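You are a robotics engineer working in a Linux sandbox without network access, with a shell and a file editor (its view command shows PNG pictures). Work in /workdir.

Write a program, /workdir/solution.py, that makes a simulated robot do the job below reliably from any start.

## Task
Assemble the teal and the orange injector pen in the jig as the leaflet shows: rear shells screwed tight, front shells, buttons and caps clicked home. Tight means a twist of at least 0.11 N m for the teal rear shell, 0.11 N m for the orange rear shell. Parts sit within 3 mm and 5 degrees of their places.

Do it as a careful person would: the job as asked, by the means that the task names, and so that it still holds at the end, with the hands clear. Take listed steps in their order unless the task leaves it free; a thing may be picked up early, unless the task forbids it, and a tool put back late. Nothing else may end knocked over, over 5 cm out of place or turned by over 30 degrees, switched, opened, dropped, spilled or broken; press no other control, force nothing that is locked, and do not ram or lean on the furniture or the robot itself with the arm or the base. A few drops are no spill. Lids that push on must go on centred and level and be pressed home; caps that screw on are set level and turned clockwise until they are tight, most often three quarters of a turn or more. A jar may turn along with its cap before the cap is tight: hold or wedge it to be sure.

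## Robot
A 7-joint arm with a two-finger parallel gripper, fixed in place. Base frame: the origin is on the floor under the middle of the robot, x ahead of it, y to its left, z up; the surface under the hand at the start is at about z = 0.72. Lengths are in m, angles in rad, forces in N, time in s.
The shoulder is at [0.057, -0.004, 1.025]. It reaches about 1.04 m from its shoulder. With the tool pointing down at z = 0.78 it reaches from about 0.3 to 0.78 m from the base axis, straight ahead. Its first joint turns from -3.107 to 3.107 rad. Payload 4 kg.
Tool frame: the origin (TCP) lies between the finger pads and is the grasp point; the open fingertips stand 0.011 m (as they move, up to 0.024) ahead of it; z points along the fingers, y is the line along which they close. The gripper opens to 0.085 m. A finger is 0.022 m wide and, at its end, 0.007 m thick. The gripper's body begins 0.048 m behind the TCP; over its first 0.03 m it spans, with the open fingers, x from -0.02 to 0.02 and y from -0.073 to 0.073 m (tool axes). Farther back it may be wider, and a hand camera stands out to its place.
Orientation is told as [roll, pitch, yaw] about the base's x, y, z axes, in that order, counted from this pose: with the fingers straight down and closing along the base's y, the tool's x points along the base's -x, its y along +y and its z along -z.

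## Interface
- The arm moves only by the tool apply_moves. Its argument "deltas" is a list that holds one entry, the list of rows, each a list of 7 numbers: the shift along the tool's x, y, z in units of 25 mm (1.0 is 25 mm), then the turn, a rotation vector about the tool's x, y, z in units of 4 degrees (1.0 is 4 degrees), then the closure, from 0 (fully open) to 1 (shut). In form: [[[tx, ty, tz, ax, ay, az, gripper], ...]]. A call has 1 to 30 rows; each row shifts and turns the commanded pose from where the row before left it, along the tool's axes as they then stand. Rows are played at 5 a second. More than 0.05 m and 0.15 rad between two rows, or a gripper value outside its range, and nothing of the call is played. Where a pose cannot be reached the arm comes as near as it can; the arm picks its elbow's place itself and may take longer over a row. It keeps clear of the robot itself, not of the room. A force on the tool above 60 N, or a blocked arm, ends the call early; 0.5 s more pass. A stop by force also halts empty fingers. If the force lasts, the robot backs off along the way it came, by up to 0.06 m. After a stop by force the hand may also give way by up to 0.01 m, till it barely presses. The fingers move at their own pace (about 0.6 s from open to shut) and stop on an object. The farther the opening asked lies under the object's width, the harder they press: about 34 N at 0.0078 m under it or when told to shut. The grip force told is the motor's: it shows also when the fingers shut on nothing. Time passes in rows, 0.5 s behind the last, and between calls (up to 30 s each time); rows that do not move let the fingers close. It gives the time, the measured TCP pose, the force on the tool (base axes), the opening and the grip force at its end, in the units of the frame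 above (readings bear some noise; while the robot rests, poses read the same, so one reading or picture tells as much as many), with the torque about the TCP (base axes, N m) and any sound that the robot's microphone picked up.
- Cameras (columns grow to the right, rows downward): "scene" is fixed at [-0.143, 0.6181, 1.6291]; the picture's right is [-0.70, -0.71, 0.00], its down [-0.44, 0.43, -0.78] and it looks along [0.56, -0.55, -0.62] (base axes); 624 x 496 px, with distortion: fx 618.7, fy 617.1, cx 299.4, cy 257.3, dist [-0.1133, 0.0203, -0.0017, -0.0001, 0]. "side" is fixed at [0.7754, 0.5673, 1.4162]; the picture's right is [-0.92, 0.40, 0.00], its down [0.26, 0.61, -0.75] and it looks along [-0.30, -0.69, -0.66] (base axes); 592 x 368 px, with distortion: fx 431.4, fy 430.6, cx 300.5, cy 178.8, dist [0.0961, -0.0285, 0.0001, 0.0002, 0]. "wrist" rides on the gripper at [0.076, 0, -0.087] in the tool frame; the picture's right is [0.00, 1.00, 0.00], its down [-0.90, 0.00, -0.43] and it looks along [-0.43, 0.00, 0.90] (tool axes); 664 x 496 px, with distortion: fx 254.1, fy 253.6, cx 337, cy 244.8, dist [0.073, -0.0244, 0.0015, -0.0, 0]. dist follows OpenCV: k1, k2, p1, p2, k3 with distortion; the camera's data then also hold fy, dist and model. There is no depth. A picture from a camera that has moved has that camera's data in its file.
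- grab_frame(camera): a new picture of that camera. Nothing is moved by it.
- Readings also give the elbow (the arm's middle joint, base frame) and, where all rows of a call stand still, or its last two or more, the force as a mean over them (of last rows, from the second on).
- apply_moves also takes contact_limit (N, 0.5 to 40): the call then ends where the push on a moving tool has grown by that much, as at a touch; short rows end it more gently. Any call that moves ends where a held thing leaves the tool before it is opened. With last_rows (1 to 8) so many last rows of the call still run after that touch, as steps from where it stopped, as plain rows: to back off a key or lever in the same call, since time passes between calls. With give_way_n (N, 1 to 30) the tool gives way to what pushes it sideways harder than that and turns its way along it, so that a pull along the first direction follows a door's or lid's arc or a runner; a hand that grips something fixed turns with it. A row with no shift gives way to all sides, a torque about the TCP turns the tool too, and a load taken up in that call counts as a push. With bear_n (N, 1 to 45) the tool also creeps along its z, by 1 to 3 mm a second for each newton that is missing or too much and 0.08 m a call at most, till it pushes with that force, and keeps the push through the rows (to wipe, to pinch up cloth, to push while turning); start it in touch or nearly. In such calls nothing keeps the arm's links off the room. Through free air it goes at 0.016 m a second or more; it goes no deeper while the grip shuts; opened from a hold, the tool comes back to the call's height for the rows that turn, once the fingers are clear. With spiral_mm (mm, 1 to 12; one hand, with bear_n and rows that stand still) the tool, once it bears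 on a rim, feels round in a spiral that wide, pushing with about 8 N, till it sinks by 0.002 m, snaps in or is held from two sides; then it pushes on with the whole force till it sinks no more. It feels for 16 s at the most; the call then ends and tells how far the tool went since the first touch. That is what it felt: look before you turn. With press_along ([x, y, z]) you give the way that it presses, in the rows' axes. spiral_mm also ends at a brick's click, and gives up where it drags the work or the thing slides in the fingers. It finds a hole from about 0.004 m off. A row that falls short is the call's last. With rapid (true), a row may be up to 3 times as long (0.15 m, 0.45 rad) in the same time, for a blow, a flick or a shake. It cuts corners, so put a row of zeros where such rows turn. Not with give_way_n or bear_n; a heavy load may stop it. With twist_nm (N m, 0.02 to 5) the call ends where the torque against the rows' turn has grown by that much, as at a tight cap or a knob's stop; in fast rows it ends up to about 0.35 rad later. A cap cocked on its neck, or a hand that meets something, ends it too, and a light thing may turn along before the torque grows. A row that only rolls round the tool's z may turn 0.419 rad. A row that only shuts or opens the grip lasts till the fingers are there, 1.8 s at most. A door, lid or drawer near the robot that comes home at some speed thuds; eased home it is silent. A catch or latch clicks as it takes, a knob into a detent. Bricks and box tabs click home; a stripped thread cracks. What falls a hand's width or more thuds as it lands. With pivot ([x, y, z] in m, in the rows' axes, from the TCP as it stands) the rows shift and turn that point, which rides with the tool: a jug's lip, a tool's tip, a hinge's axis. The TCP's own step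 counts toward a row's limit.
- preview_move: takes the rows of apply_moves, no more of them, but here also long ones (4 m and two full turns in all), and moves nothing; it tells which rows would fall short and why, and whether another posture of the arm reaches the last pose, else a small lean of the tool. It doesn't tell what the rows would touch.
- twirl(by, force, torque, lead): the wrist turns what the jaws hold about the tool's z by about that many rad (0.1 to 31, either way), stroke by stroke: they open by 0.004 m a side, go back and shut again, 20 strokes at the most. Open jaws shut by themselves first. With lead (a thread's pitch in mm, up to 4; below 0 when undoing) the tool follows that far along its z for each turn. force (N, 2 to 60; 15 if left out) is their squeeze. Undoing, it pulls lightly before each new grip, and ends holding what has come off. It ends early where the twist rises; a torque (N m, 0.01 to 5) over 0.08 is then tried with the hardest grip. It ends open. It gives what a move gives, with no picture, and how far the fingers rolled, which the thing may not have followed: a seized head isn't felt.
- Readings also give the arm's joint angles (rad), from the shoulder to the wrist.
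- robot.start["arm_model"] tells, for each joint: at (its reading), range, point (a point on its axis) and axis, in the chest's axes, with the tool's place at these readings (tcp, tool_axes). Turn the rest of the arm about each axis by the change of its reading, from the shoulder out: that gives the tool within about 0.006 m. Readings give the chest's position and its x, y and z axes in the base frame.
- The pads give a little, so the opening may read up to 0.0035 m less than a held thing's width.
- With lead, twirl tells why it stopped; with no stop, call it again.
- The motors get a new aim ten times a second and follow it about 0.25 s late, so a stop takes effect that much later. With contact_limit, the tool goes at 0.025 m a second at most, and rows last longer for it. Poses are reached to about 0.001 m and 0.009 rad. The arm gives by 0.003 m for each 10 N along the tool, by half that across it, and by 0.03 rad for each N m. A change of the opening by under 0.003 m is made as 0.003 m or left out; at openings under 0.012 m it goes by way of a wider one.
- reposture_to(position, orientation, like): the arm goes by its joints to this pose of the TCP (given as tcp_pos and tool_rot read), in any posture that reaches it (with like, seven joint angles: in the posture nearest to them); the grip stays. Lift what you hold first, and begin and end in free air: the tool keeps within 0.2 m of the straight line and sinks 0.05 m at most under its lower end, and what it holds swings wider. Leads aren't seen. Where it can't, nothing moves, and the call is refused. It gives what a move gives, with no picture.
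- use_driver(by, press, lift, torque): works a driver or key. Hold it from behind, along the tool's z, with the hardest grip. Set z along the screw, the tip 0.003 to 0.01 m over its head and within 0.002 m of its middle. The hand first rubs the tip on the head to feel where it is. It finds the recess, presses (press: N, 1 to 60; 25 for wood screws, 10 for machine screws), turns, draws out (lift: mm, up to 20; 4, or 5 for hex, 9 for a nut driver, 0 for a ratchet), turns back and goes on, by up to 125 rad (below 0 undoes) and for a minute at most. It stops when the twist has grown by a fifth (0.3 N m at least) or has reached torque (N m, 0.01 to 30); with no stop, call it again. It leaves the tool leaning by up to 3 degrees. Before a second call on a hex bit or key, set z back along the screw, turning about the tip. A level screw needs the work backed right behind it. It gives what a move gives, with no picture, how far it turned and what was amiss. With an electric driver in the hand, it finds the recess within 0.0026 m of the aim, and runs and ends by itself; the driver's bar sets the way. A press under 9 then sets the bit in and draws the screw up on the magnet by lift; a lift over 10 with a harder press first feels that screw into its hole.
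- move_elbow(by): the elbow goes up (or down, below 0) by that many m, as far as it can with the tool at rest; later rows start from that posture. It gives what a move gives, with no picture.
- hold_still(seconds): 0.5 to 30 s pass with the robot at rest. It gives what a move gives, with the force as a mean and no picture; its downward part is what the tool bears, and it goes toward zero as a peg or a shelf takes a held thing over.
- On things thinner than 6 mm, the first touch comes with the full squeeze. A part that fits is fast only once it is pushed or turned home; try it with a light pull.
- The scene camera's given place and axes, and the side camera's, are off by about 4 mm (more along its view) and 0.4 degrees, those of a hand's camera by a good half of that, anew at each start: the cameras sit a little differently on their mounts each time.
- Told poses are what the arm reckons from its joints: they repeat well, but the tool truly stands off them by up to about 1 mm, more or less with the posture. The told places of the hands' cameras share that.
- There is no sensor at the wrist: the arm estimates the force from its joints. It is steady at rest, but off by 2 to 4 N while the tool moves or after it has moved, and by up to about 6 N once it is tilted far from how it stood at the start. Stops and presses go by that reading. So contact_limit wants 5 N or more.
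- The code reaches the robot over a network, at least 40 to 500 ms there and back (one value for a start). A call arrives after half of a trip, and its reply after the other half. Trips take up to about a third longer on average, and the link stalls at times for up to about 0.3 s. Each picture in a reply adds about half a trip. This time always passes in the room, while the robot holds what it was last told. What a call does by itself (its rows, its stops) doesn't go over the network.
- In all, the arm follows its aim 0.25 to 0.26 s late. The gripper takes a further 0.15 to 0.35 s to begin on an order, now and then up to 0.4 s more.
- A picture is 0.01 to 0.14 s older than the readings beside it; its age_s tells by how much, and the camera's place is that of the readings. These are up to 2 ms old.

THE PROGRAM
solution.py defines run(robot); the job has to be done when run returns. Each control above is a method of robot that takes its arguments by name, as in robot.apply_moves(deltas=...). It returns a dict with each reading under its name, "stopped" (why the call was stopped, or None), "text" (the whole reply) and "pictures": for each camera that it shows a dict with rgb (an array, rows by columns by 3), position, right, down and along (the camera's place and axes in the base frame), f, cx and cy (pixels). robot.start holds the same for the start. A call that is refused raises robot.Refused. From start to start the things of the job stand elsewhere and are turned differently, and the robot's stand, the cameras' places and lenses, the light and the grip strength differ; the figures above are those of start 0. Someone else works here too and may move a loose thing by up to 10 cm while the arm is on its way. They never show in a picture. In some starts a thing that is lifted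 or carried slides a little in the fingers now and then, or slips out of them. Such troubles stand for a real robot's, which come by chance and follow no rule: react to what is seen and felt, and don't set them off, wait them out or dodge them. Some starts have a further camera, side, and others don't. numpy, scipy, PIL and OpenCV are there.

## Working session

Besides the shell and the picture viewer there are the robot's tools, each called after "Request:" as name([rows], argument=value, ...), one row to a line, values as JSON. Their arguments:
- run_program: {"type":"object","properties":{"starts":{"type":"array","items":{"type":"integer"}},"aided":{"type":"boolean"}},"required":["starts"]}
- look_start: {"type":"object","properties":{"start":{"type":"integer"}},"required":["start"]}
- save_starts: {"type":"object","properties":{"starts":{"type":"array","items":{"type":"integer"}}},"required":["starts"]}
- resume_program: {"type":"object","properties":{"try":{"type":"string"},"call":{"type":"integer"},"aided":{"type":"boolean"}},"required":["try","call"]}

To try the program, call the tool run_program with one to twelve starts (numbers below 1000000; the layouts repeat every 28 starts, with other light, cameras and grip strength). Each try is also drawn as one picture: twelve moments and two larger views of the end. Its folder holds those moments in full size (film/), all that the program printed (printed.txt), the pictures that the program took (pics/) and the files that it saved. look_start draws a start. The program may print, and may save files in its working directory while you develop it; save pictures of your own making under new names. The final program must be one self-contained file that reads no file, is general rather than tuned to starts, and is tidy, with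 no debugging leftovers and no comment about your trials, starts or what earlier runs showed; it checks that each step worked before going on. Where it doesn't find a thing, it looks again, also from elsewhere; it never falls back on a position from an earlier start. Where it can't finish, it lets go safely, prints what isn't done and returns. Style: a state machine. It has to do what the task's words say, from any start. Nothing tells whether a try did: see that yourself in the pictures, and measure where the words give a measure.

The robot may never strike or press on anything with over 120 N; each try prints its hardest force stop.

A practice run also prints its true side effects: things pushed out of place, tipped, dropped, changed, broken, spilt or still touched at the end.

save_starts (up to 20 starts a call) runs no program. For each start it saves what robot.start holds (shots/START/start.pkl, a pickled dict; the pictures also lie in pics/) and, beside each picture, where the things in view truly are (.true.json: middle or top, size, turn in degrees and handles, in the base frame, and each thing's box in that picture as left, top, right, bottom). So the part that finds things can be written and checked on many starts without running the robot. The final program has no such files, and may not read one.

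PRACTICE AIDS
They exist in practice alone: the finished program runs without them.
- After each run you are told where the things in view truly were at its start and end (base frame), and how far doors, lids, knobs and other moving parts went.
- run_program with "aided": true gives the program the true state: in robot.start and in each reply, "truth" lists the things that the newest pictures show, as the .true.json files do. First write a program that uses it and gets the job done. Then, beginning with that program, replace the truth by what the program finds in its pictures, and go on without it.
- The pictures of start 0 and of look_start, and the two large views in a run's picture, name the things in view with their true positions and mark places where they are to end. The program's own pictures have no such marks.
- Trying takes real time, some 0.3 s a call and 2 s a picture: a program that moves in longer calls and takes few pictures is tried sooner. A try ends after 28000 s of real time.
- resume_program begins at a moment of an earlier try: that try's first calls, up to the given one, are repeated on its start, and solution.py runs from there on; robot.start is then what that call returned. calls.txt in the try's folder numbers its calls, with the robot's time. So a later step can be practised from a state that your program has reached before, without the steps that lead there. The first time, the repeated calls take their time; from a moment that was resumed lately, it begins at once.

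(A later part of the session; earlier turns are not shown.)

View /workdir/v/a.png

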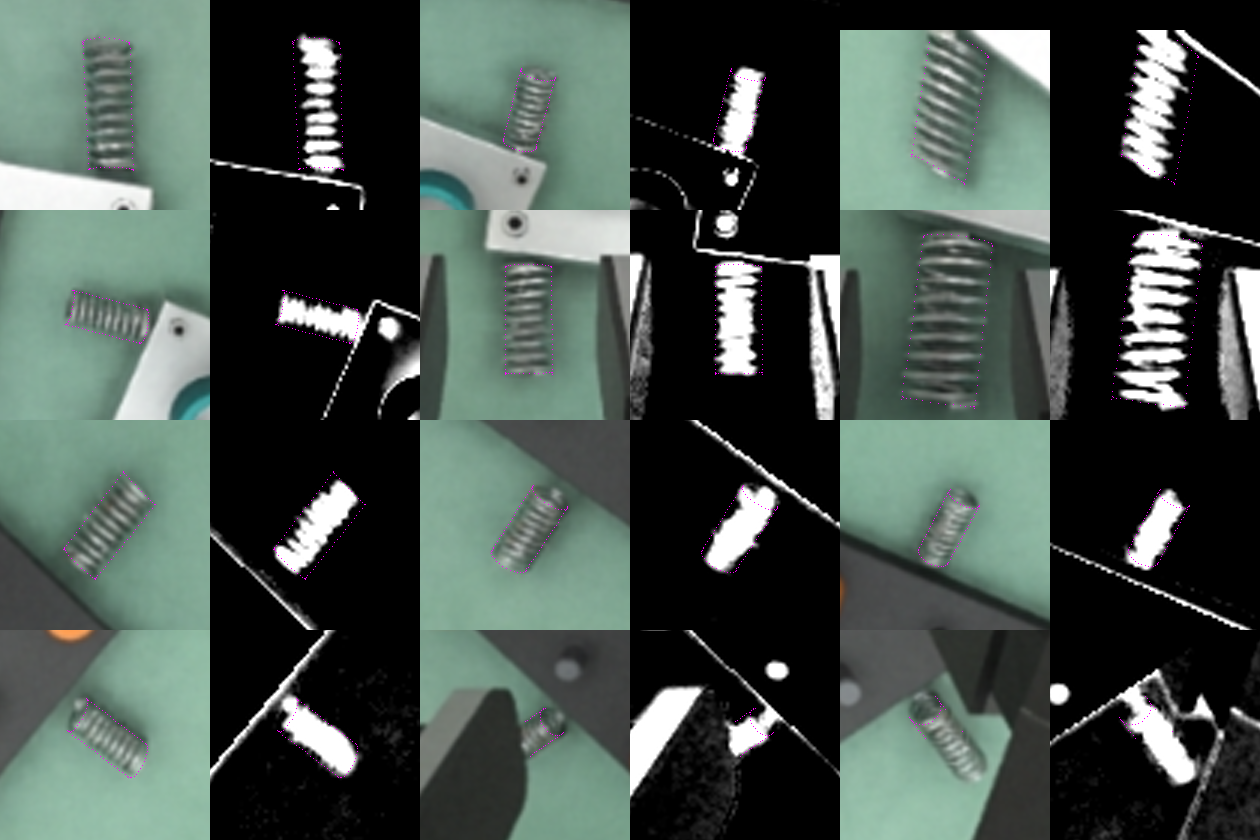

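```bash
cd /workdir && wc -l src/*.py wrap.py build.sh && cat build.sh && cat src/1_shapes.py
```

```text
  267 src/1_shapes.py
  308 src/2_vision.py
  276 src/3_scene.py
  146 src/4_arm.py
  175 src/5_plan.py
  285 src/6_job.py
   84 wrap.py
    2 build.sh
 1543 total
#!/bin/sh
cd /workdir; if [ "$1" = final ]; then cat src/*.py > solution.py; else cat src/*.py wrap.py $1 > solution.py; fi; python3 -c "import ast;ast.parse(open('solution.py').read())"
"""Assembles the teal and the orange injector pen in the jig, in the order of the leaflet.

Everything is found with the hand camera: the parts are solids of revolution that are matched by colour
and then fitted to the edges in the pictures. Grasps and paths are planned over a height map of the
table. The job itself is the state machine in class Job, at the end of the file.
"""
from dataclasses import dataclass
from functools import lru_cache
from itertools import product

import cv2
import numpy as np
from scipy.spatial.transform import Rotation, Slerp

MM = 1e-3
UP = np.array([0.0, 0.0, 1.0])
TABLE = 0.72
PLATE = TABLE + 12 * MM                     # top of the trays and of the jig
AREA = np.array([[0.2, -0.7], [1.05, 0.7]])  # corners of the region that is searched and mapped
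COLOURS = ("teal", "orange")


# ---------------------------------------------------------------- geometry

def unit(v):
    return v / np.maximum(np.linalg.norm(v, axis=-1, keepdims=True), 1e-12)


def turn(rotvec):
    return Rotation.from_rotvec(rotvec).as_matrix()


def across(axis):
    """Two unit vectors at right angles to an axis and to each other."""
    u = unit(np.cross(axis, [1.0, 0, 0] if abs(axis[0]) < 0.8 else [0, 1.0, 0]))
    return u, np.cross(axis, u)


def level(angle):
    return np.stack([np.cos(angle), np.sin(angle), np.zeros_like(angle)], -1)


def ramp(x, zero, one):
    return np.clip((x - zero) / (one - zero), 0, 1)


def disc(radius):
    k = np.arange(-int(radius), int(radius) + 1)
    return (np.hypot(k[:, None], k) <= radius).astype(np.uint8)


def grid(cell):
    """Middles of the cells that cover AREA, as an array of x by y by 2."""
    x, y = (np.arange(lo + cell / 2, hi, cell) for lo, hi in AREA.T)
    return np.stack(np.meshgrid(x, y, indexing="ij"), -1)


def at_height(xy, z):
    return np.concatenate([xy, np.broadcast_to(z, xy.shape[:-1])[..., None]], -1)


def frame(axes, origin):
    """Poses as 4 by 4 matrices."""
    pose = np.zeros(np.broadcast_shapes(np.shape(axes)[:-2], np.shape(origin)[:-1]) + (4, 4))
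    pose[..., :3, :3], pose[..., :3, 3], pose[..., 3, 3] = axes, origin, 1
    return pose


def raised(pose, rise):
    return frame(pose[..., :3, :3], pose[..., :3, 3] + np.multiply.outer(rise, UP))


def placed(pose, points):
    """Where points that ride with a pose, or with each of many, come to lie."""
    return points @ pose[..., :3, :3].swapaxes(-1, -2) + pose[..., None, :3, 3]


def pierce(origins, ways, bands):
    """Where rays enter and leave cylinders (rows of base, axis, length, radius), in units of their ways."""
    base, axis, length, radius = bands[:, :3], bands[:, 3:6], bands[:, 6], bands[:, 7]
    h = origins @ axis.T - (base * axis).sum(1)
    dh = ways @ axis.T
    dh = np.where(abs(dh) < 1e-9, 1e-9, dh)
    a = (ways * ways).sum(1)[:, None] - dh * dh + 1e-12
    b = (origins * ways).sum(1)[:, None] - ways @ base.T - h * dh
    c = (origins * origins).sum(1)[:, None] - 2 * origins @ base.T + (base * base).sum(1) - h * h - radius ** 2
    square = b * b - a * c
    root = np.sqrt(np.maximum(square, 0))
    ends = -h / dh, (length - h) / dh
    enter = np.maximum((-b - root) / a, np.minimum(*ends))
    leave = np.minimum((-b + root) / a, np.maximum(*ends))
    return np.where((square > 0) & (leave > enter), enter, np.inf), leave


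# ---------------------------------------------------------------- the things on the table

class Shape:
    """A solid of revolution: bands of (top, radius, look) from the bottom up, and its rims (height, radius), in mm."""

    def __init__(self, bands, rims, hole=0.0):
        self.tops = np.array([band[0] for band in bands]) * MM
        self.bottoms = np.r_[0, self.tops[:-1]]
        self.radii = np.array([band[1] for band in bands]) * MM
        self.looks = [band[2] for band in bands]
        self.rims = np.array(rims).reshape(-1, 2) * MM
        self.hole = hole * MM
        self.length, self.radius = self.tops[-1], self.radii.max()


SHAPES = {
    "nose cap": Shape([(32, 14.55, "hue")], [(0.4, 14.55), (31.6, 14.55), (31.6, 11.2)]),
    "front shell": Shape(
        [(28, 11.1, "pale"), (34, 14.6, "pale"), (56, 14.6, "hue"), (62, 14.6, "pale"), (70, 11.1, "pale")],
        [(0.4, 11.1), (28, 14.6), (34, 14.6), (56, 14.6), (62, 14.6), (69.3, 11.1), (69.3, 7.55)]),
    "syringe": Shape(
        [(18, 4.5, "pale"), (40, 7.1, None), (78, 7.35, "hue"), (80, 7.1, None), (82, 10.3, None)],
        [(0.3, 4.5), (40, 7.35), (81, 10.3)]),
    "plunger rod": Shape(
        [(24.5, 5.2, "pale"), (33.5, 8.9, "pale"), (58, 5.2, "pale")],
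        [(0.6, 5.2), (24.7, 8.9), (33.3, 8.9), (57.4, 5.2)]),
    "spring": Shape([(34, 7.3, "wire")], [(0.7, 7.3), (33.3, 7.3)]),
    "rear shell": Shape(
        [(22, 14.55, "pale"), (68, 14.55, "hue"), (76, 14.55, "pale"), (84, 7.9, "pale")],
        [(0.3, 14.55), (22, 14.55), (68, 14.55), (76, 14.55), (83.8, 7.9)]),
    "trigger button": Shape([(15, 10.5, "hue"), (16, 9.6, "hue")], [(0.2, 10.5), (15, 10.5)]),
    "safety cap": Shape([(3, 14.7, "pale"), (21, 14.7, "hue"), (22, 12.8, "hue")], [(0.2, 14.7), (22, 12.8)]),
    "nest": Shape([(16, 19.85, "hue")], [(0, 19.85), (15.7, 19.85), (15.7, 15)], hole=15),
    "tall tube": Shape([(36, 11.5, None)], []),
    "short tube": Shape([(16, 9.5, None)], []),
    "peg": Shape([(12, 5, None)], []),
    "stud": Shape([(5, 7, None)], []),
    "low ring": Shape([(4, 17, None)], [], hole=15),
    "socket": Shape([(16, 18, None)], [], hole=15),
}
PARTS = list(SHAPES)[:8]                    # in the order of the leaflet
COLOURLESS = ("plunger rod", "spring")


@dataclass(eq=False)
class Thing:
    """A part, a nest or a post of a tray. Its axis runs from its base (the end that belongs below) to its top."""
    kind: str
    colour: str
    base: np.ndarray
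    axis: np.ndarray

    def __str__(self):
        return f"{self.colour} {self.kind}" if self.colour else self.kind

    @property
    def shape(self):
        return SHAPES[self.kind]

    @property
    def centre(self):
        return self.base + self.axis * self.shape.length / 2

    @property
    def lying(self):
        return abs(self.axis[2]) < 0.9

    @property
    def top(self):
        return max(hull[:, 2].max() for hull in self.hulls())

    @property
    def bands(self):
        s = self.shape
        return np.c_[self.base + s.bottoms[:, None] * self.axis, np.tile(self.axis, (len(s.tops), 1)),
                     s.tops - s.bottoms, s.radii]

    @property
    def pose(self):
        """A frame at the base with z along the axis, and y level."""
        y = unit(np.cross(self.axis, UP if self.lying else self.base))
        return frame(np.c_[np.cross(y, self.axis), y, self.axis], self.base)

    def moved(self, pose):
        return Thing(self.kind, self.colour, placed(pose, self.base[None])[0], pose[:3, :3] @ self.axis)

    def flip(self):
        self.base, self.axis = self.base + self.axis * self.shape.length, -self.axis

    def hulls(self, margin=0.0):
        """For each band, points on its lower and on its upper rim."""
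        u, v = across(self.axis)
        t = np.linspace(0, 2 * np.pi, 16, endpoint=False)[:, None]
        for band in self.bands:
            ring = band[:3] + (band[7] + margin) * (np.cos(t) * u + np.sin(t) * v)
            yield np.concatenate([ring, ring + band[6] * self.axis])

    def shift(self, twist):
        """Moves the thing by a shift and a turn about its centre."""
        centre = self.centre + twist[:3]
        self.axis = turn(twist[3:]) @ self.axis
        self.base = centre - self.axis * self.shape.length / 2

    def skin(self, gap, margin=0.0):
        """Points on circles about the axis, along the whole length."""
        s, (u, v) = self.shape, across(self.axis)
        points = []
        for bottom, top, radius in zip(s.bottoms, s.tops, s.radii + margin):
            h = np.linspace(bottom, top, int((top - bottom) / gap) + 2)[:, None, None]
            t = np.linspace(0, 2 * np.pi, max(8, int(2 * np.pi * radius / gap)), endpoint=False)[:, None]
            points.append((self.base + h * self.axis + radius * (np.cos(t) * u + np.sin(t) * v)).reshape(-1, 3))
        return np.concatenate(points)

    def outline(self, eye, gap=1.5 * MM):
        """Points on the rims and on the contour as seen from a place, with their tangents."""
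        s, (u, v) = self.shape, across(self.axis)
        points, tangents = [], []
        for h, radius in s.rims:
            t = np.linspace(0, 2 * np.pi, int(2 * np.pi * radius / gap), endpoint=False)[:, None]
            points.append(self.base + h * self.axis + radius * (np.cos(t) * u + np.sin(t) * v))
            tangents.append(np.cos(t) * v - np.sin(t) * u)
        out = eye - self.base
        out -= (out @ self.axis) * self.axis
        side = np.cross(self.axis, unit(out))
        for bottom, top, radius in zip(s.bottoms, s.tops, s.radii):
            cos = radius / max(np.linalg.norm(out), 1e-9)
            h = np.arange(bottom + gap / 2, top, gap)[:, None]
            for sign in (1, -1) if cos < 0.75 else ():
                points.append(self.base + h * self.axis + radius * (cos * unit(out) + sign * np.sqrt(1 - cos ** 2) * side))
                tangents.append(np.tile(self.axis, (len(h), 1)))
        return np.concatenate(points), np.concatenate(tangents)


@dataclass(eq=False)
class Plate:
    """A tray or the jig: a rectangle that stands 12 mm above the table."""
    middle: np.ndarray
    heading: float
    half: np.ndarray

    def local(self, xy):
        return (xy - self.middle) @ turn(UP * self.heading)[:2, :2]

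    def place(self, local):
        return local @ turn(UP * self.heading)[:2, :2].T + self.middle

    def outside(self, xy):
        """How far points lie outside the rim; below 0 on the plate."""
        return (abs(self.local(xy)) - self.half).max(-1)


# ---------------------------------------------------------------- the hand

def fingertip(opening):
    """How far the fingertips stand ahead of the TCP."""
    return np.sqrt(57.5 ** 2 - (opening / MM / 2 - 5.7) ** 2) * MM - 33 * MM


def hand_boxes(opening):
    """The hand as boxes (lowest corner, highest corner) in the tool frame; the last four lie behind the camera."""
    y, tip = opening / MM / 2, fingertip(opening) / MM
    finger = np.array([[(-11, y, tip - 37.5), (11, y + 8, tip)],
                       [(-11, y + 8, tip - 37.5), (11, y + 12.5, tip - 7)],
                       [(-14, y + 8, tip - 45), (14, y + 17, tip - 32)],
                       [(-20, y + 1, tip - 60), (20, y + 32, tip - 39)],
                       [(-20, y, -95), (20, max(y + 32, 65), tip - 57)]])
    other = finger * (1, -1, 1)
    body = np.array([[(-20, -30, -95), (20, 30, -50)],
                     [(-58, -40, -120), (40, 40, -84)],
                     [(40, -16, -120), (98, 16, -81)],
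                     [(-42, -48, -165), (80, 48, -135)],
                     [(-46, -50, -330), (46, 50, -120)]])
    return np.sort(np.concatenate([finger, other, body]), 1) * MM
```

```bash
cd /workdir && cat src/2_vision.py
```

```text
# ---------------------------------------------------------------- pictures

def packed(share):
    """A map of shares from 0 to 1 as bytes."""
    return np.uint8(share * 255.9)


def sample(image, pixels):
    """A byte map's values, from 0 to 1, at pixels (column, row) of any array shape; 0 outside the picture."""
    flat = pixels.reshape(-1, 2).astype(np.float32)
    padded = np.concatenate([flat, np.zeros((1024 - len(flat) % 1024, 2), np.float32)]).reshape(-1, 1024, 2)
    values = cv2.remap(image, padded, None, cv2.INTER_LINEAR).reshape(-1, *image.shape[2:])
    return values[:len(flat)].reshape(pixels.shape[:-1] + image.shape[2:]) / np.float32(255)


@lru_cache(4)
def pixel_rays(size, lens):
    """The way that each pixel looks, in the camera's axes."""
    pixels = np.stack(np.meshgrid(np.arange(size[1]), np.arange(size[0])), -1).reshape(-1, 1, 2).astype(float)
    matrix = np.array([[lens[0], 0, lens[2]], [0, lens[1], lens[3]], [0, 0, 1]])
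    flat = cv2.undistortPoints(pixels, matrix, np.array(lens[4:])).reshape(*size, 2)
    return at_height(flat, 1.0).astype(np.float32)


class View:
    """A picture of the hand camera, with maps of what each pixel looks like."""

    def __init__(self, picture, pose, opening, mount):
        self.told_eye = np.array(picture["position"], float)
        self.told_axes = np.array([picture["right"], picture["down"], picture["along"]], float)
        self.lens = (picture["f"], picture.get("fy", picture["f"]), picture["cx"], picture["cy"],
                     *picture.get("dist", [0.0] * 5))
        self.remount(mount)
        self.image = cv2.GaussianBlur(np.asarray(picture["rgb"], np.uint8), (0, 0), 0.6)
        self.rays = pixel_rays(self.image.shape[:2], self.lens)
        self.clear = self.beside_hand(pose[:3, 3], pose[:3, :3], opening)
        self.classify()

    def remount(self, mount):
        """Corrects the told place of the camera by a shift and a turn in its own axes."""
        self.eye = self.told_eye + mount[:3] @ self.told_axes
        self.axes = turn(-mount[3:]) @ self.told_axes

    def project(self, points):
        fx, fy, cx, cy, k1, k2, p1, p2, k3 = self.lens
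        seen = (points - self.eye) @ self.axes.T
        depth = np.maximum(seen[..., 2], 1e-3)
        x, y = np.clip(seen[..., 0] / depth, -1.6, 1.6), np.clip(seen[..., 1] / depth, -1.25, 1.25)
        r2 = x * x + y * y
        q = np.minimum(r2, 2.7)
        k = 1 + q * (k1 + q * (k2 + q * k3))
        return np.stack([(x * k + 2 * p1 * x * y + p2 * (r2 + 2 * x * x)) * fx + cx,
                         (y * k + 2 * p2 * x * y + p1 * (r2 + 2 * y * y)) * fy + cy], -1)

    def beside_hand(self, tcp, tool, opening):
        """A map of the pixels that the hand does not hide."""
        ways = self.rays[::2, ::2] @ (self.axes @ tool).astype(np.float32) + np.float32(1e-7)
        eye = (self.eye - tcp) @ tool
        hidden = np.zeros(ways.shape[:2], bool)
        for box in hand_boxes(opening)[:-4]:
            a, b = ((corner - eye).astype(np.float32) / ways for corner in box)
            hidden |= np.maximum(np.minimum(a, b).max(-1), 0) < np.maximum(a, b).min(-1)
        clear = cv2.resize(packed(~hidden), self.image.shape[1::-1], interpolation=cv2.INTER_NEAREST)
        return cv2.erode(clear, disc(2.5), borderValue=0)

    def classify(self):
        """Tells colours by how they differ from the green of the table, which takes out light and colour cast."""
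        image = self.image + np.float32(3)
        red, green, blue = np.moveaxis(image, -1, 0)
        greenish = (abs(red / green - 0.75) < 0.13) & (abs(blue / green - 0.86) < 0.13) & (green > 70) & (self.clear > 0)
        self.table = np.median(image[greenish], 0) if greenish.sum() > 500 else np.float32([130, 165, 145])
        red, light, blue = np.moveaxis(image / self.table, -1, 0)
        warmth, blueness = np.log(red / light), np.log(blue / light)
        grey = ramp(warmth, 0.05, 0.13) * ramp(warmth - blueness, 0.6, 0.3)
        self.looks = {
            "teal": packed(ramp(light - red, 0.08, 0.24)),
            "orange": packed(ramp(red - blue, 0.35, 0.7)),
            "table": packed(ramp(np.hypot(warmth, blueness), 0.11, 0.06) * ramp(light, 0.35, 0.5)),
            "grey": packed(grey),
            "dark": packed(grey * ramp(light, 0.7, 0.55)),
        }

    def ground(self, z):
        """Where each pixel's ray meets a level plane."""
        ways = self.rays @ self.axes.astype(np.float32)
        return self.eye[:2] + ways[..., :2] * ((z - self.eye[2]) / np.minimum(ways[..., 2], -1e-3))[..., None]

    def know_plates(self, plates):
        """Tells grey and white things from the trays and the jig behind them."""
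        ground, grey = self.ground(PLATE), self.looks["grey"] / np.float32(255)
        light = (self.image[..., 1] + np.float32(3)) / self.table[1]
        pale, self.bare = grey * ramp(light, 0.3, 0.45), self.looks["table"]
        for plate in plates:
            outside = plate.outside(ground)
            on = (outside < 0) & (self.clear > 0) & (grey > 0.5)
            if on.sum() > 50:
                shade = np.median(light[on])
                unlike = ramp(light / shade, *((0.92, 0.78) if shade > 0.7 else (1.25, 1.6)))
                pale = np.where(outside < 1.5 * MM, grey * unlike, pale)
                self.bare = np.where(on, packed(1 - unlike), self.bare)
        self.looks["pale"] = packed(pale)
        self.looks["wire"] = packed(ramp(cv2.GaussianBlur(pale, (0, 0), 1.0), 0.1, 0.6))

    @property
    def coils(self):
        """A picture of pale things in which the gaps between a spring's coils are closed."""
        return cv2.merge([cv2.morphologyEx(self.looks["pale"], cv2.MORPH_CLOSE, disc(3.5))] * 2)

    def without(self, things, margin=0.7 * MM):
        """A map of the pixels that neither the hand nor one of the things takes up."""
        free = self.clear.copy()
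        for thing in things:
            if (thing.centre - self.eye) @ self.axes[2] < 0.03:
                continue
            for pixels in map(self.project, thing.hulls(margin)):
                if thing.shape.hole:
                    for loop in (pixels[:16], (pixels[:16] + pixels[16:]) / 2, pixels[16:]):
                        cv2.polylines(free, [np.int32(loop.round())], True, 0, 4)
                else:
                    cv2.fillConvexPoly(free, cv2.convexHull(np.int32(pixels.round())), 0)
        return free


def mosaic(views, values, xy, z):
    """The mean over the views of one map each, at places on a level plane."""
    total = weight = 0
    for view, value in zip(views, values):
        pixels = view.project(at_height(xy, z))
        near = sample(view.clear, pixels) / ((xy - view.eye[:2]) ** 2).sum(-1).clip(0.03) ** 2
        total, weight = total + near * sample(value, pixels), weight + near
    return np.float32(total / (weight + 1))


# ---------------------------------------------------------------- matching by colour

SLANTS = 36     # directions of view, from along a thing's axis to against it, that have a stencil each


@lru_cache(None)
def stencils(kind, count=48):
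    """For each slant, points that cover the thing's picture and as many around it, with the look they stand for.

    The points are given as (toward the camera, sideways, along the axis) from the thing's centre."""
    shape = SHAPES[kind]
    bands = Thing(kind, None, -UP * shape.length / 2, UP).bands
    is_hue = np.array([look == "hue" for look in shape.looks])
    known = np.array([look is not None for look in shape.looks])
    points, hues, weights = [], [], []
    for slant in np.linspace(0, np.pi, SLANTS + 1):
        eye = 0.25 * np.array([np.sin(slant), 0, np.cos(slant)])
        u, v = np.meshgrid(np.arange(-56, 57) * MM, np.arange(-26, 27) * MM)
        ways = (u[..., None] * np.cross(unit(eye), (0, 1, 0)) + v[..., None] * (0, 1, 0) - eye).reshape(-1, 3)
        enter, _ = pierce(np.tile(eye, (len(ways), 1)), ways, bands)
        band, depth = enter.argmin(1), enter.min(1)
        hit = np.isfinite(depth)
        gap, label = cv2.distanceTransformWithLabels(np.uint8(~hit).reshape(u.shape), cv2.DIST_L2, 5,
                                                     labelType=cv2.DIST_LABEL_PIXEL)
        nearest = np.flatnonzero(hit)[label.ravel() - 1]
        spots = eye + ways * depth[nearest, None]
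        solid = np.hypot(spots[:, 0], spots[:, 1]) >= shape.hole
        inside = np.flatnonzero(hit & known[band] & solid)
        around = np.flatnonzero((gap.ravel() > 2) & (gap.ravel() < 5) & known[band[nearest]])
        share = len(inside) / max((hit & solid).sum(), 1)
        inside, around = (x if len(x) else np.zeros(1, int) for x in (inside, around))
        order = np.random.default_rng(0).permutation
        chosen = np.r_[np.resize(order(inside), count), np.resize(order(around), count)]
        points.append(spots[chosen])
        hues.append(is_hue[band[nearest[chosen]]])
        weights.append(min(1.0, 2 * share))
    return np.float32(points), np.array(hues), np.array(weights)


def likeness(kind, colour, centres, axes, views, frees):
    """How well a thing at each of many poses explains the pictures (1 at best), and how many views' worth saw it."""
    points, hues, weights = stencils(kind)
    half = points.shape[1] // 2
    plain = "wire" if "wire" in SHAPES[kind].looks else "pale"
    sums, seen = np.zeros((len(centres), 2)), np.zeros((len(centres), 2))
    for view, free in zip(views, frees):
        pixels = view.project(centres)
        index = np.flatnonzero((abs(pixels / view.clear.shape[::-1] - 0.5) < 0.5).all(1))
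        if not len(index):
            continue
        axis, to_eye = axes[index], view.eye - centres[index]
        cos = (unit(to_eye) * axis).sum(1)
        out = unit(unit(to_eye) - cos[:, None] * axis)
        slant = np.round(np.arccos(cos.clip(-1, 1)) / np.pi * SLANTS).astype(int)
        frame = np.float32(np.stack([out, np.cross(axis, out), axis], 1))
        pixels = view.project(points[slant] @ frame + centres[index, None])
        maps = sample(cv2.merge([view.looks[plain], view.looks[colour or plain], free]), pixels)
        weight = maps[..., 2] * (weights[slant] * ramp(np.linalg.norm(to_eye, axis=1), 0.6, 0.35))[:, None]
        value = np.where(hues[slant], maps[..., 1], maps[..., 0])
        sums[index] += (weight * value).reshape(-1, 2, half).mean(2)
        seen[index] += weight.reshape(-1, 2, half).mean(2)
    return (sums[:, 0] + 0.03) / (seen[:, 0] + 0.1) - sums[:, 1] / (seen[:, 1] + 0.02), seen[:, 0]


# ---------------------------------------------------------------- fitting to edges

def edge_points(view, thing, others):
    """The points of a thing's outline that a view can show, with their tangents."""
    points, tangents = thing.outline(view.eye)
    keep = sample(view.clear, view.project(points)) > 0.99
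    points, tangents = points[keep], tangents[keep]
    if len(points):
        bands = np.concatenate([t.bands for t in [thing, *others] if t is thing or not t.shape.hole])
        bands[:, :3] += 0.15 * MM * bands[:, 3:6]
        bands[:, 6:] -= (0.3 * MM, 0.2 * MM)
        enter, leave = pierce(points, view.eye - points, bands)
        keep = ~((enter < 1) & (leave > 0)).any(1)
        points, tangents = points[keep], tangents[keep]
    return points, tangents


def edges_near(view, image, points, tangents, reach):
    """For outline points: how their pixels move with them across the outline, and the offsets and strengths of edges."""
    pixels = view.project(points)
    slopes = np.stack([view.project(points + 1e-5 * way) - pixels for way in np.eye(3)], -1) / 1e-5
    along = np.einsum("nij,nj->ni", slopes, tangents)
    normal = unit(along[:, ::-1] * (-1, 1))
    steps = np.arange(-reach - 1.5, reach + 1.51, 0.5)
    profile = sample(image, pixels[:, None] + steps[:, None] * normal[:, None])
    change = np.linalg.norm(profile[:, 4:] - profile[:, :-4], axis=2)
    a, b, c = change[:, :-2], change[:, 1:-1], change[:, 2:]
    offsets = steps[3:-3] + 0.25 * (a - c) / np.minimum(a - 2 * b + c, -1e-8)
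    peak = (b > a) & (b >= c)
    size = np.minimum(np.linalg.norm(along, axis=1) * MM, 1.5)
    return np.einsum("nij,ni->nj", slopes, normal), offsets * peak, peak * b * b / (b * b + 0.08 ** 2), size


def fit(loose, views, others=(), mount=None, blurs=(3, 2, 1.3, 0.9, 0.6, 0.5)):
    """Moves things till their outlines lie on the edges in the pictures, and gives the share that does, for each.

    loose holds (things, moves): the rows of moves are the twists that these things may make together, each as
    long as is likely. A mount that is passed in is corrected along with them."""
    ends = np.cumsum([0 if mount is None else 6] + [len(moves) for _, moves in loose])
    spread = np.array([3 * MM] * 3 + [0.005] * 3)
    state = np.zeros(ends[-1])
    if mount is not None:
        state[:6] = mount / spread
    members = [(i, thing, moves) for i, (things, moves) in enumerate(loose) for thing in things]
    everything = [thing for _, thing, _ in members] + list(others)
    for blur in blurs:
        rows, found, owners = [], [], []
        for view in views:
            for i, thing, moves in members:
                near = [t for t in everything if t is not thing and np.linalg.norm(t.centre - thing.centre) < 0.15]
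                points, tangents = edge_points(view, thing, near)
                if not len(points):
                    continue
                image = view.coils if thing.kind == "spring" and thing.lying else view.image
                pull, *edges = edges_near(view, image, points, tangents, np.ceil(2.5 * blur))
                row = np.zeros((len(points), len(state)))
                row[:, ends[i]:ends[i + 1]] = np.c_[pull, np.cross(points - thing.centre, pull)] @ moves.T
                if mount is not None:
                    row[:, :6] = -np.c_[pull @ view.axes.T, np.cross(points - view.eye, pull) @ view.axes.T] * spread
                rows.append(row)
                found.append(edges)
                owners.append(np.full(len(points), i))
        if not rows:
            return np.zeros(len(loose))
        rows, owners = np.concatenate(rows), np.concatenate(owners)
        offsets, strengths, sizes = (np.concatenate(column) for column in zip(*found))
        step = np.zeros(len(state))
        for _ in range(8):
            votes = strengths * np.exp(-0.5 * ((offsets - (rows @ step)[:, None]) / blur) ** 2)
            support = votes.sum(1)
            aim = (votes * offsets).sum(1) / (support + 1e-9)
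            weighted = rows.T * (sizes * support / (support + 0.3) / (4 * blur ** 2 + 1))
            step = np.linalg.solve(weighted @ rows + np.eye(len(state)), weighted @ aim - state)
        state += step
        for i, thing, moves in members:
            thing.shift(step[ends[i]:ends[i + 1]] @ moves)
        if mount is not None:
            mount[:] = state[:6] * spread
            for view in views:
                view.remount(mount)
    return np.bincount(owners, sizes * support.clip(0, 1), len(loose)) / (np.bincount(owners, sizes, len(loose)) + 3)


def taper(rod, views, others):
    """How much thicker a rod's lower stem looks than its upper one."""
    total = weight = 0.0
    for view in views:
        points, tangents = edge_points(view, rod, others)
        along = (points - rod.centre) @ rod.axis
        out = unit(points - rod.centre - along[:, None] * rod.axis)
        side = np.sign(np.cross(out, view.eye - points) @ rod.axis)
        stem = (abs(tangents @ rod.axis) > 0.9) & (abs(abs(along) - 17 * MM) < 9 * MM)
        flanks = [stem & (np.sign(along) == end) & (side == s) for end in (-1, 1) for s in (-1, 1)]
        if min(flank.sum() for flank in flanks) > 3:
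            pull, offsets, strengths, _ = edges_near(view, view.image, points, tangents, 2)
            best = np.arange(len(points)), (strengths * np.exp(-offsets ** 2 / 3)).argmax(1)
            scale = (pull * out).sum(1)
            trust = min((strengths[best] * scale ** 2)[flank].sum() for flank in flanks)
            total += trust * np.dot([np.median(offsets[best][flank] / scale[flank]) for flank in flanks], (1, 1, -1, -1))
            weight += trust
    return total / (weight + 1)


def twists(shifts=(), turns=()):
    """Moves for fit, from shifts and turns."""
    return np.array([np.r_[s, 0, 0, 0] for s in shifts] + [np.r_[0, 0, 0, t] for t in turns]).reshape(-1, 6)


SLIDING = twists(4 * MM * np.eye(3)[:2])
```

```bash
cd /workdir && cat src/3_scene.py
```

```text
# ---------------------------------------------------------------- finding things

TRAY_HALF = np.array([85, 85]) * MM
JIG_HALF = np.array([85, 40]) * MM
NEST_GAP = 90 * MM
SEATS = dict(zip(PARTS, np.array([0, 4, 7, 71, 104, 66, 142, 143]) * MM))   # of each part's base, above the jig
CLUTTER_CELL = 5 * MM
TRAY_PLACES = (  # where on a tray (mm), the post that stands there, and the part that usually does
    ((-62, -60), "low ring", "nose cap"), ((0, -60), "stud", "safety cap"),
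    ((-62, 0), "peg", None), ((0, 0), "short tube", None), ((62, 0), "tall tube", None),
    ((-62, 60), "stud", "trigger button"), ((0, 60), "socket", "front shell"), ((62, 60), "socket", "rear shell"))


def find_trays(views):
    """The two dark squares on the table."""
    cell = 2 * MM
    xy = grid(cell)
    dark = mosaic(views, [view.looks["dark"] for view in views], xy, PLATE)
    table = mosaic(views, [view.looks["table"] for view in views], xy, PLATE)
    size = int(np.hypot(*dark.shape))
    inner, outer = (2 * int((TRAY_HALF[0] + more) / cell) + 1 for more in (0, 8 * MM))
    found = []
    for heading in np.arange(0, np.pi / 2, 0.02):
        spin = turn(UP * heading)[1::-1, 1::-1]
        to_grid = np.c_[spin, np.array(dark.shape[::-1]) / 2 - spin @ (size / 2, size / 2)]
        d, t = (cv2.warpAffine(m, to_grid, (size, size), flags=cv2.INTER_LINEAR | cv2.WARP_INVERSE_MAP)
                for m in (dark, table))
        rim = cv2.blur(t, (outer, outer)) * outer ** 2 - cv2.blur(t, (inner, inner)) * inner ** 2
        score = cv2.blur(d - 2 * t, (inner, inner)) + 0.5 * rim / (outer ** 2 - inner ** 2)
        for _ in COLOURS:
            _, top, _, at = cv2.minMaxLoc(score)
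            found.append((top, Plate(AREA[0] + ((to_grid @ (*at, 1))[::-1] + 0.5) * cell, heading, TRAY_HALF)))
            cv2.circle(score, at, inner, -1, -1)
    trays = []
    for top, tray in sorted(found, key=lambda f: -f[0]):
        if top > 0.8 and all(other.outside(tray.middle) > 0.06 for other in trays):
            trays.append(tray)
    return trays[:2]


def floor_at(xy, plates):
    """The height of what a thing at these places rests on."""
    raised = np.zeros(xy.shape[:-1], bool)
    for plate in plates:
        raised |= plate.outside(xy) < 3 * MM
    return np.where(raised, PLATE, TABLE)


def candidates(kind, colour, xy, floor, axes, views, frees, count):
    """The poses of a thing at places xy, with one of the axes, that match the pictures best."""
    shape = SHAPES[kind]
    spread = disc(8 + shape.hole / MM if colour else 1)
    signs = [cv2.dilate(view.looks[colour or "pale"] & free, spread) for view, free in zip(views, frees)]
    kept, centres, score = {}, [np.zeros((0, 3))], [[]]
    for axis in axes:
        lift = round(shape.length / 2 * abs(axis[2]) + shape.radius * np.hypot(axis[0], axis[1]), 4)
        if lift not in kept:
            kept[lift] = at_height(xy, floor + lift)[mosaic(views, signs, xy, floor + lift) > 0.4]
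        match, seen = likeness(kind, colour, kept[lift], np.tile(axis, (len(kept[lift]), 1)), views, frees)
        centres.append(kept[lift])
        score.append(match * ramp(seen, 0.1, 0.4))
    axes = np.repeat(axes, [len(some) for some in centres[1:]], 0)
    centres, score = np.concatenate(centres), np.concatenate(score)
    things = []
    while len(things) < count and len(score) and score.max() > 0.25:
        i = score.argmax()
        things.append(Thing(kind, colour, centres[i] - axes[i] * shape.length / 2, axes[i].copy()))
        score[(np.linalg.norm(centres - centres[i], axis=1) < 12 * MM) & (axes @ axes[i] > 0.8)] = 0
    return things


def nearest_views(views, point, count=5):
    showing = [view for view in views if sample(view.clear, view.project(point[None]))[0] > 0]
    return sorted(showing, key=lambda view: np.linalg.norm(view.eye - point))[:count]


def overlap(a, b):
    """Whether two things would run into each other."""
    for one, other in ((a, b), (b, a)):
        points, bands = one.skin(4 * MM, -2 * MM), other.bands
        h = (points[:, None] - bands[:, :3]) @ other.axis
        out = np.linalg.norm(np.cross(points - other.base, other.axis), axis=1)[:, None]
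        if not one.shape.hole and ((h > 0) & (h < bands[:, 6]) & (out < bands[:, 7] - MM) & (out > other.shape.hole)).any():
            return True
    return False


def freedom(thing):
    """The moves that are open to a thing that rests on something."""
    if abs(thing.axis[2]) > 0.999:
        return SLIDING
    return twists(np.diag([4, 4, 2.5]) * MM, [0.2 * UP, 0.1 * unit(np.cross(thing.axis, UP))])


AXES = {"standing": UP[None], "lying": level(np.arange(0, 2 * np.pi, np.pi / 10)), "inverted": -UP[None]}
ODDS = {"standing": 1.0, "lying": 0.85, "inverted": 0.85}
MATCH = 0.36                                # the least rating of a thing that is found
STILL_THERE = 0.25                          # and of one that is seen where it is expected


class Scene:
    """What is known of the table: plates, posts, nests, loose parts, the pens so far, and a map of all else."""

    def __init__(self):
        self.mount = np.zeros(6)
        self.plates, self.posts, self.loose = [], [], []
        self.nests = {}
        self.pens = {colour: [] for colour in COLOURS}
        self.clutter = np.full(grid(CLUTTER_CELL).shape[:2], TABLE, np.float32)
        self.table = np.ones(self.clutter.shape, bool)

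    def parts(self):
        return self.loose + sum(self.pens.values(), [])

    def things(self, *but):
        return [thing for thing in self.posts + list(self.nests.values()) + self.parts() if thing not in but]

    def seat(self, kind, colour):
        """A part as it is to sit in a pen."""
        return Thing(kind, None if kind in COLOURLESS else colour, self.nests[colour].base + SEATS[kind] * UP, UP)

    def missing(self):
        """The parts, as (kind, colour), whose place is not known."""
        wanted = [(kind, None if kind in COLOURLESS else colour) for kind in PARTS for colour in COLOURS]
        for part in self.parts():
            wanted.remove((part.kind, part.colour))
        return wanted

    def forget(self, part):
        for parts in (self.loose, *self.pens.values()):
            if part in parts:
                parts.remove(part)

    def rate(self, thing, views, frees, others, moves=None):
        """Fits a thing to the pictures and gives how well it then matches them, in colour and in edges."""
        moves = freedom(thing) if moves is None else moves
        edges = fit([([thing], moves)], nearest_views(views, thing.centre), others)[0]
        colour, seen = likeness(thing.kind, thing.colour, thing.centre[None], thing.axis[None], views, frees)
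        thing.dbg = (round(float(colour[0]), 2), round(float(edges), 2), round(float(seen[0]), 1))
        return np.sqrt(max(colour[0], 0) * edges)

    def recognise(self, thing, views, moves=None):
        """Rates a thing among those that are known."""
        others = self.things(thing)
        return self.rate(thing, views, [view.without(others) for view in views], others, moves)

    def find(self, wanted, views, xy, postures):
        """Looks at the places xy for things of the wanted (kind, colour); gives those that match well enough."""
        known = self.things()
        frees = [view.without(known) for view in views]
        floor = floor_at(xy, self.plates)
        rated = []
        for (kind, colour), posture in product(sorted(set(wanted), key=str), postures):
            axes = AXES[posture]
            if kind in COLOURLESS:          # both ends of these look alike
                axes = axes[axes @ (0.01, 1, 1) > 0]
            for thing in candidates(kind, colour, xy, floor, axes, views, frees, wanted.count((kind, colour)) + 2):
                rating = self.rate(thing, views, frees, known)
                if rating > MATCH:
                    rated.append((rating * ODDS[posture], thing))
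        wanted, found = list(wanted), []
        self.rated = rated
        for score, thing in sorted(rated, key=lambda r: -r[0]):
            solid = [t for t in known + found if t not in self.posts]
            if (thing.kind, thing.colour) in wanted and not any(overlap(thing, t) for t in solid):
                wanted.remove((thing.kind, thing.colour))
                found.append(thing)
                thing.score = score
        return found

    def find_jig(self, views):
        """The teal and the orange ring between the trays that lie as far apart as the nests do."""
        xy = grid(2.5 * MM).reshape(-1, 2)
        xy = xy[np.linalg.norm(xy - np.mean([tray.middle for tray in self.plates], 0), axis=1) < 0.2]
        clears = [view.clear for view in views]
        teal, orange = ([(self.rate(ring, views, clears, []), ring)
                         for ring in candidates("nest", colour, xy, np.full(len(xy), PLATE), UP[None], views, clears, 4)]
                        for colour in COLOURS)
        pairs = [(p + q, a, b) for p, a in teal for q, b in orange
                 if abs(np.linalg.norm(a.base - b.base) - NEST_GAP) < 6 * MM]
        if pairs:
            self.nests = dict(zip(COLOURS, max(pairs, key=lambda pair: pair[0])[1:]))
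        return bool(pairs)

    def occupied(self, views, reach):
        """The places on the table, within a reach of the plates, at which something small may stand or lie."""
        xy = grid(CLUTTER_CELL)
        green = cv2.erode(np.uint8(mosaic(views, [view.looks["table"] for view in views], xy, TABLE) > 0.6), disc(3))
        self.table = cv2.fillConvexPoly(np.zeros_like(green), cv2.convexHull(cv2.findNonZero(green)), 1) > 0
        bare = mosaic(views, [cv2.erode(view.bare, disc(3)) for view in views], xy, floor_at(xy, self.plates) + 5 * MM)
        near = np.min([plate.outside(xy) for plate in self.plates], 0)
        taken = np.uint8(bare < 0.6)
        bulk = cv2.erode(taken & (near > 0), disc(7))
        for _ in range(11):
            bulk = cv2.dilate(bulk, disc(1.5)) & taken & (near > 0)
        places = xy[(taken > bulk) & (cv2.dilate(np.uint8(self.table), disc(3)) > 0) & (near < reach)]
        return (places[:, None] + np.array([(1, 1), (1, -1), (-1, 1), (-1, -1)]) * CLUTTER_CELL / 4).reshape(-1, 2)

    def lay_out(self, views):
        """Finds the trays and the jig, and the error of the camera's mount."""
        self.plates = find_trays(views)
        if len(self.plates) < 2:
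            return False
        for view in views:
            view.know_plates(self.plates)
        if not self.find_jig(views):
            return False
        shells = [(kind, colour) for kind in ("front shell", "rear shell") for colour in COLOURS]
        self.calibrate(views, self.find(shells, views, self.occupied(views, 0.0), ["standing"]))
        teal, orange = (self.nests[colour].base[:2] for colour in COLOURS)
        self.plates = find_trays(views) + [Plate((teal + orange) / 2, np.arctan2(*(teal - orange)[::-1]), JIG_HALF)]
        return len(self.plates) == 3

    def take_stock(self, views):
        """Keeps the loose parts that are still where they were, and looks for those that are missing."""
        for view in views:
            view.know_plates(self.plates)
        self.loose = [part for part in self.loose if self.recognise(part, views) > MATCH]
        xy = self.occupied(views, 0.22)
        if not self.posts:
            self.loose += self.find([want for want in self.missing() if want[1]], views, xy, ["standing"])
            self.calibrate(views, self.loose)
            self.set_posts()
        self.loose += self.find(self.missing(), views, xy, AXES)
        if self.missing():
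            self.loose += self.find(self.missing(), views, self.occupied(views, 1.0), AXES)
        for part in self.loose:
            if part.kind == "plunger rod" and part.lying and taper(part, views, self.things(part)) < 0:
                part.flip()

    def follow_trays(self, views):
        """Moves a tray that has been pushed, and its posts, to where it is now."""
        for seen in find_trays(views):
            tray = min(self.plates[:2], key=lambda plate: np.linalg.norm(plate.middle - seen.middle))
            seen.heading = tray.heading + (seen.heading - tray.heading + np.pi / 4) % (np.pi / 2) - np.pi / 4
            if np.linalg.norm(seen.middle - tray.middle) > 5 * MM or abs(seen.heading - tray.heading) > 0.06:
                for post in self.posts:
                    if tray.outside(post.base[:2]) < 0:
                        post.base[:2] = seen.place(tray.local(post.base[:2]))
                tray.middle, tray.heading = seen.middle, seen.heading

    def calibrate(self, views, parts):
        """Corrects the camera's mount and the places of the nests and of standing parts, all at once."""
        things = list(self.nests.values()) + [part for part in parts if part.axis[2] > 0.999 and part.kind != "spring"]
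        fit([([thing], SLIDING) for thing in things], views, mount=self.mount, blurs=(4, 3, 2, 1.3, 0.9, 0.6, 0.5, 0.5))

    def set_posts(self):
        """Puts the posts on the trays, each turned and mirrored the way that its parts show."""
        self.posts = []
        places = np.array([place for place, _, _ in TRAY_PLACES]) * MM
        for tray in self.plates[:2]:
            ways = [tray.place(places[:, ::swap] * (sx, sy)) for swap in (1, -1) for sx in (1, -1) for sy in (1, -1)]
            votes = [sum(part.kind == kind and np.linalg.norm(part.base[:2] - xy) < 25 * MM
                         for xy, (_, _, kind) in zip(way, TRAY_PLACES) for part in self.loose) for way in ways]
            for way, vote in zip(ways, votes):
                if vote == max(votes):
                    self.posts += [Thing(post, None, np.r_[xy, PLATE], UP) for xy, (_, post, _) in zip(way, TRAY_PLACES)]

    def map_clutter(self, views):
        """The height of whatever else stands on the table: the space through which nothing known is seen."""
        xy = grid(CLUTTER_CELL)
        known = self.things()
        through = [cv2.morphologyEx(view.bare | ~view.without(known, 2 * MM), cv2.MORPH_CLOSE, disc(1))
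                   for view in views]
        through = [cv2.erode(packed(t > 127), disc(1)) & view.clear for t, view in zip(through, views)]
        self.clutter[:] = TABLE
        filled = self.table
        for z in np.arange(PLATE + 5 * MM, 1.0, 0.01):
            reached = filled | np.roll(filled, int(z > 0.75), 0)
            points = at_height(xy[reached], z)
            passes = sum(sample(t, view.project(points)) > 0.5 for t, view in zip(through, views))
            filled = np.zeros_like(filled)
            filled[reached] = passes < (2 if z < 0.8 else 1)
            self.clutter[filled] = z + 0.01
```

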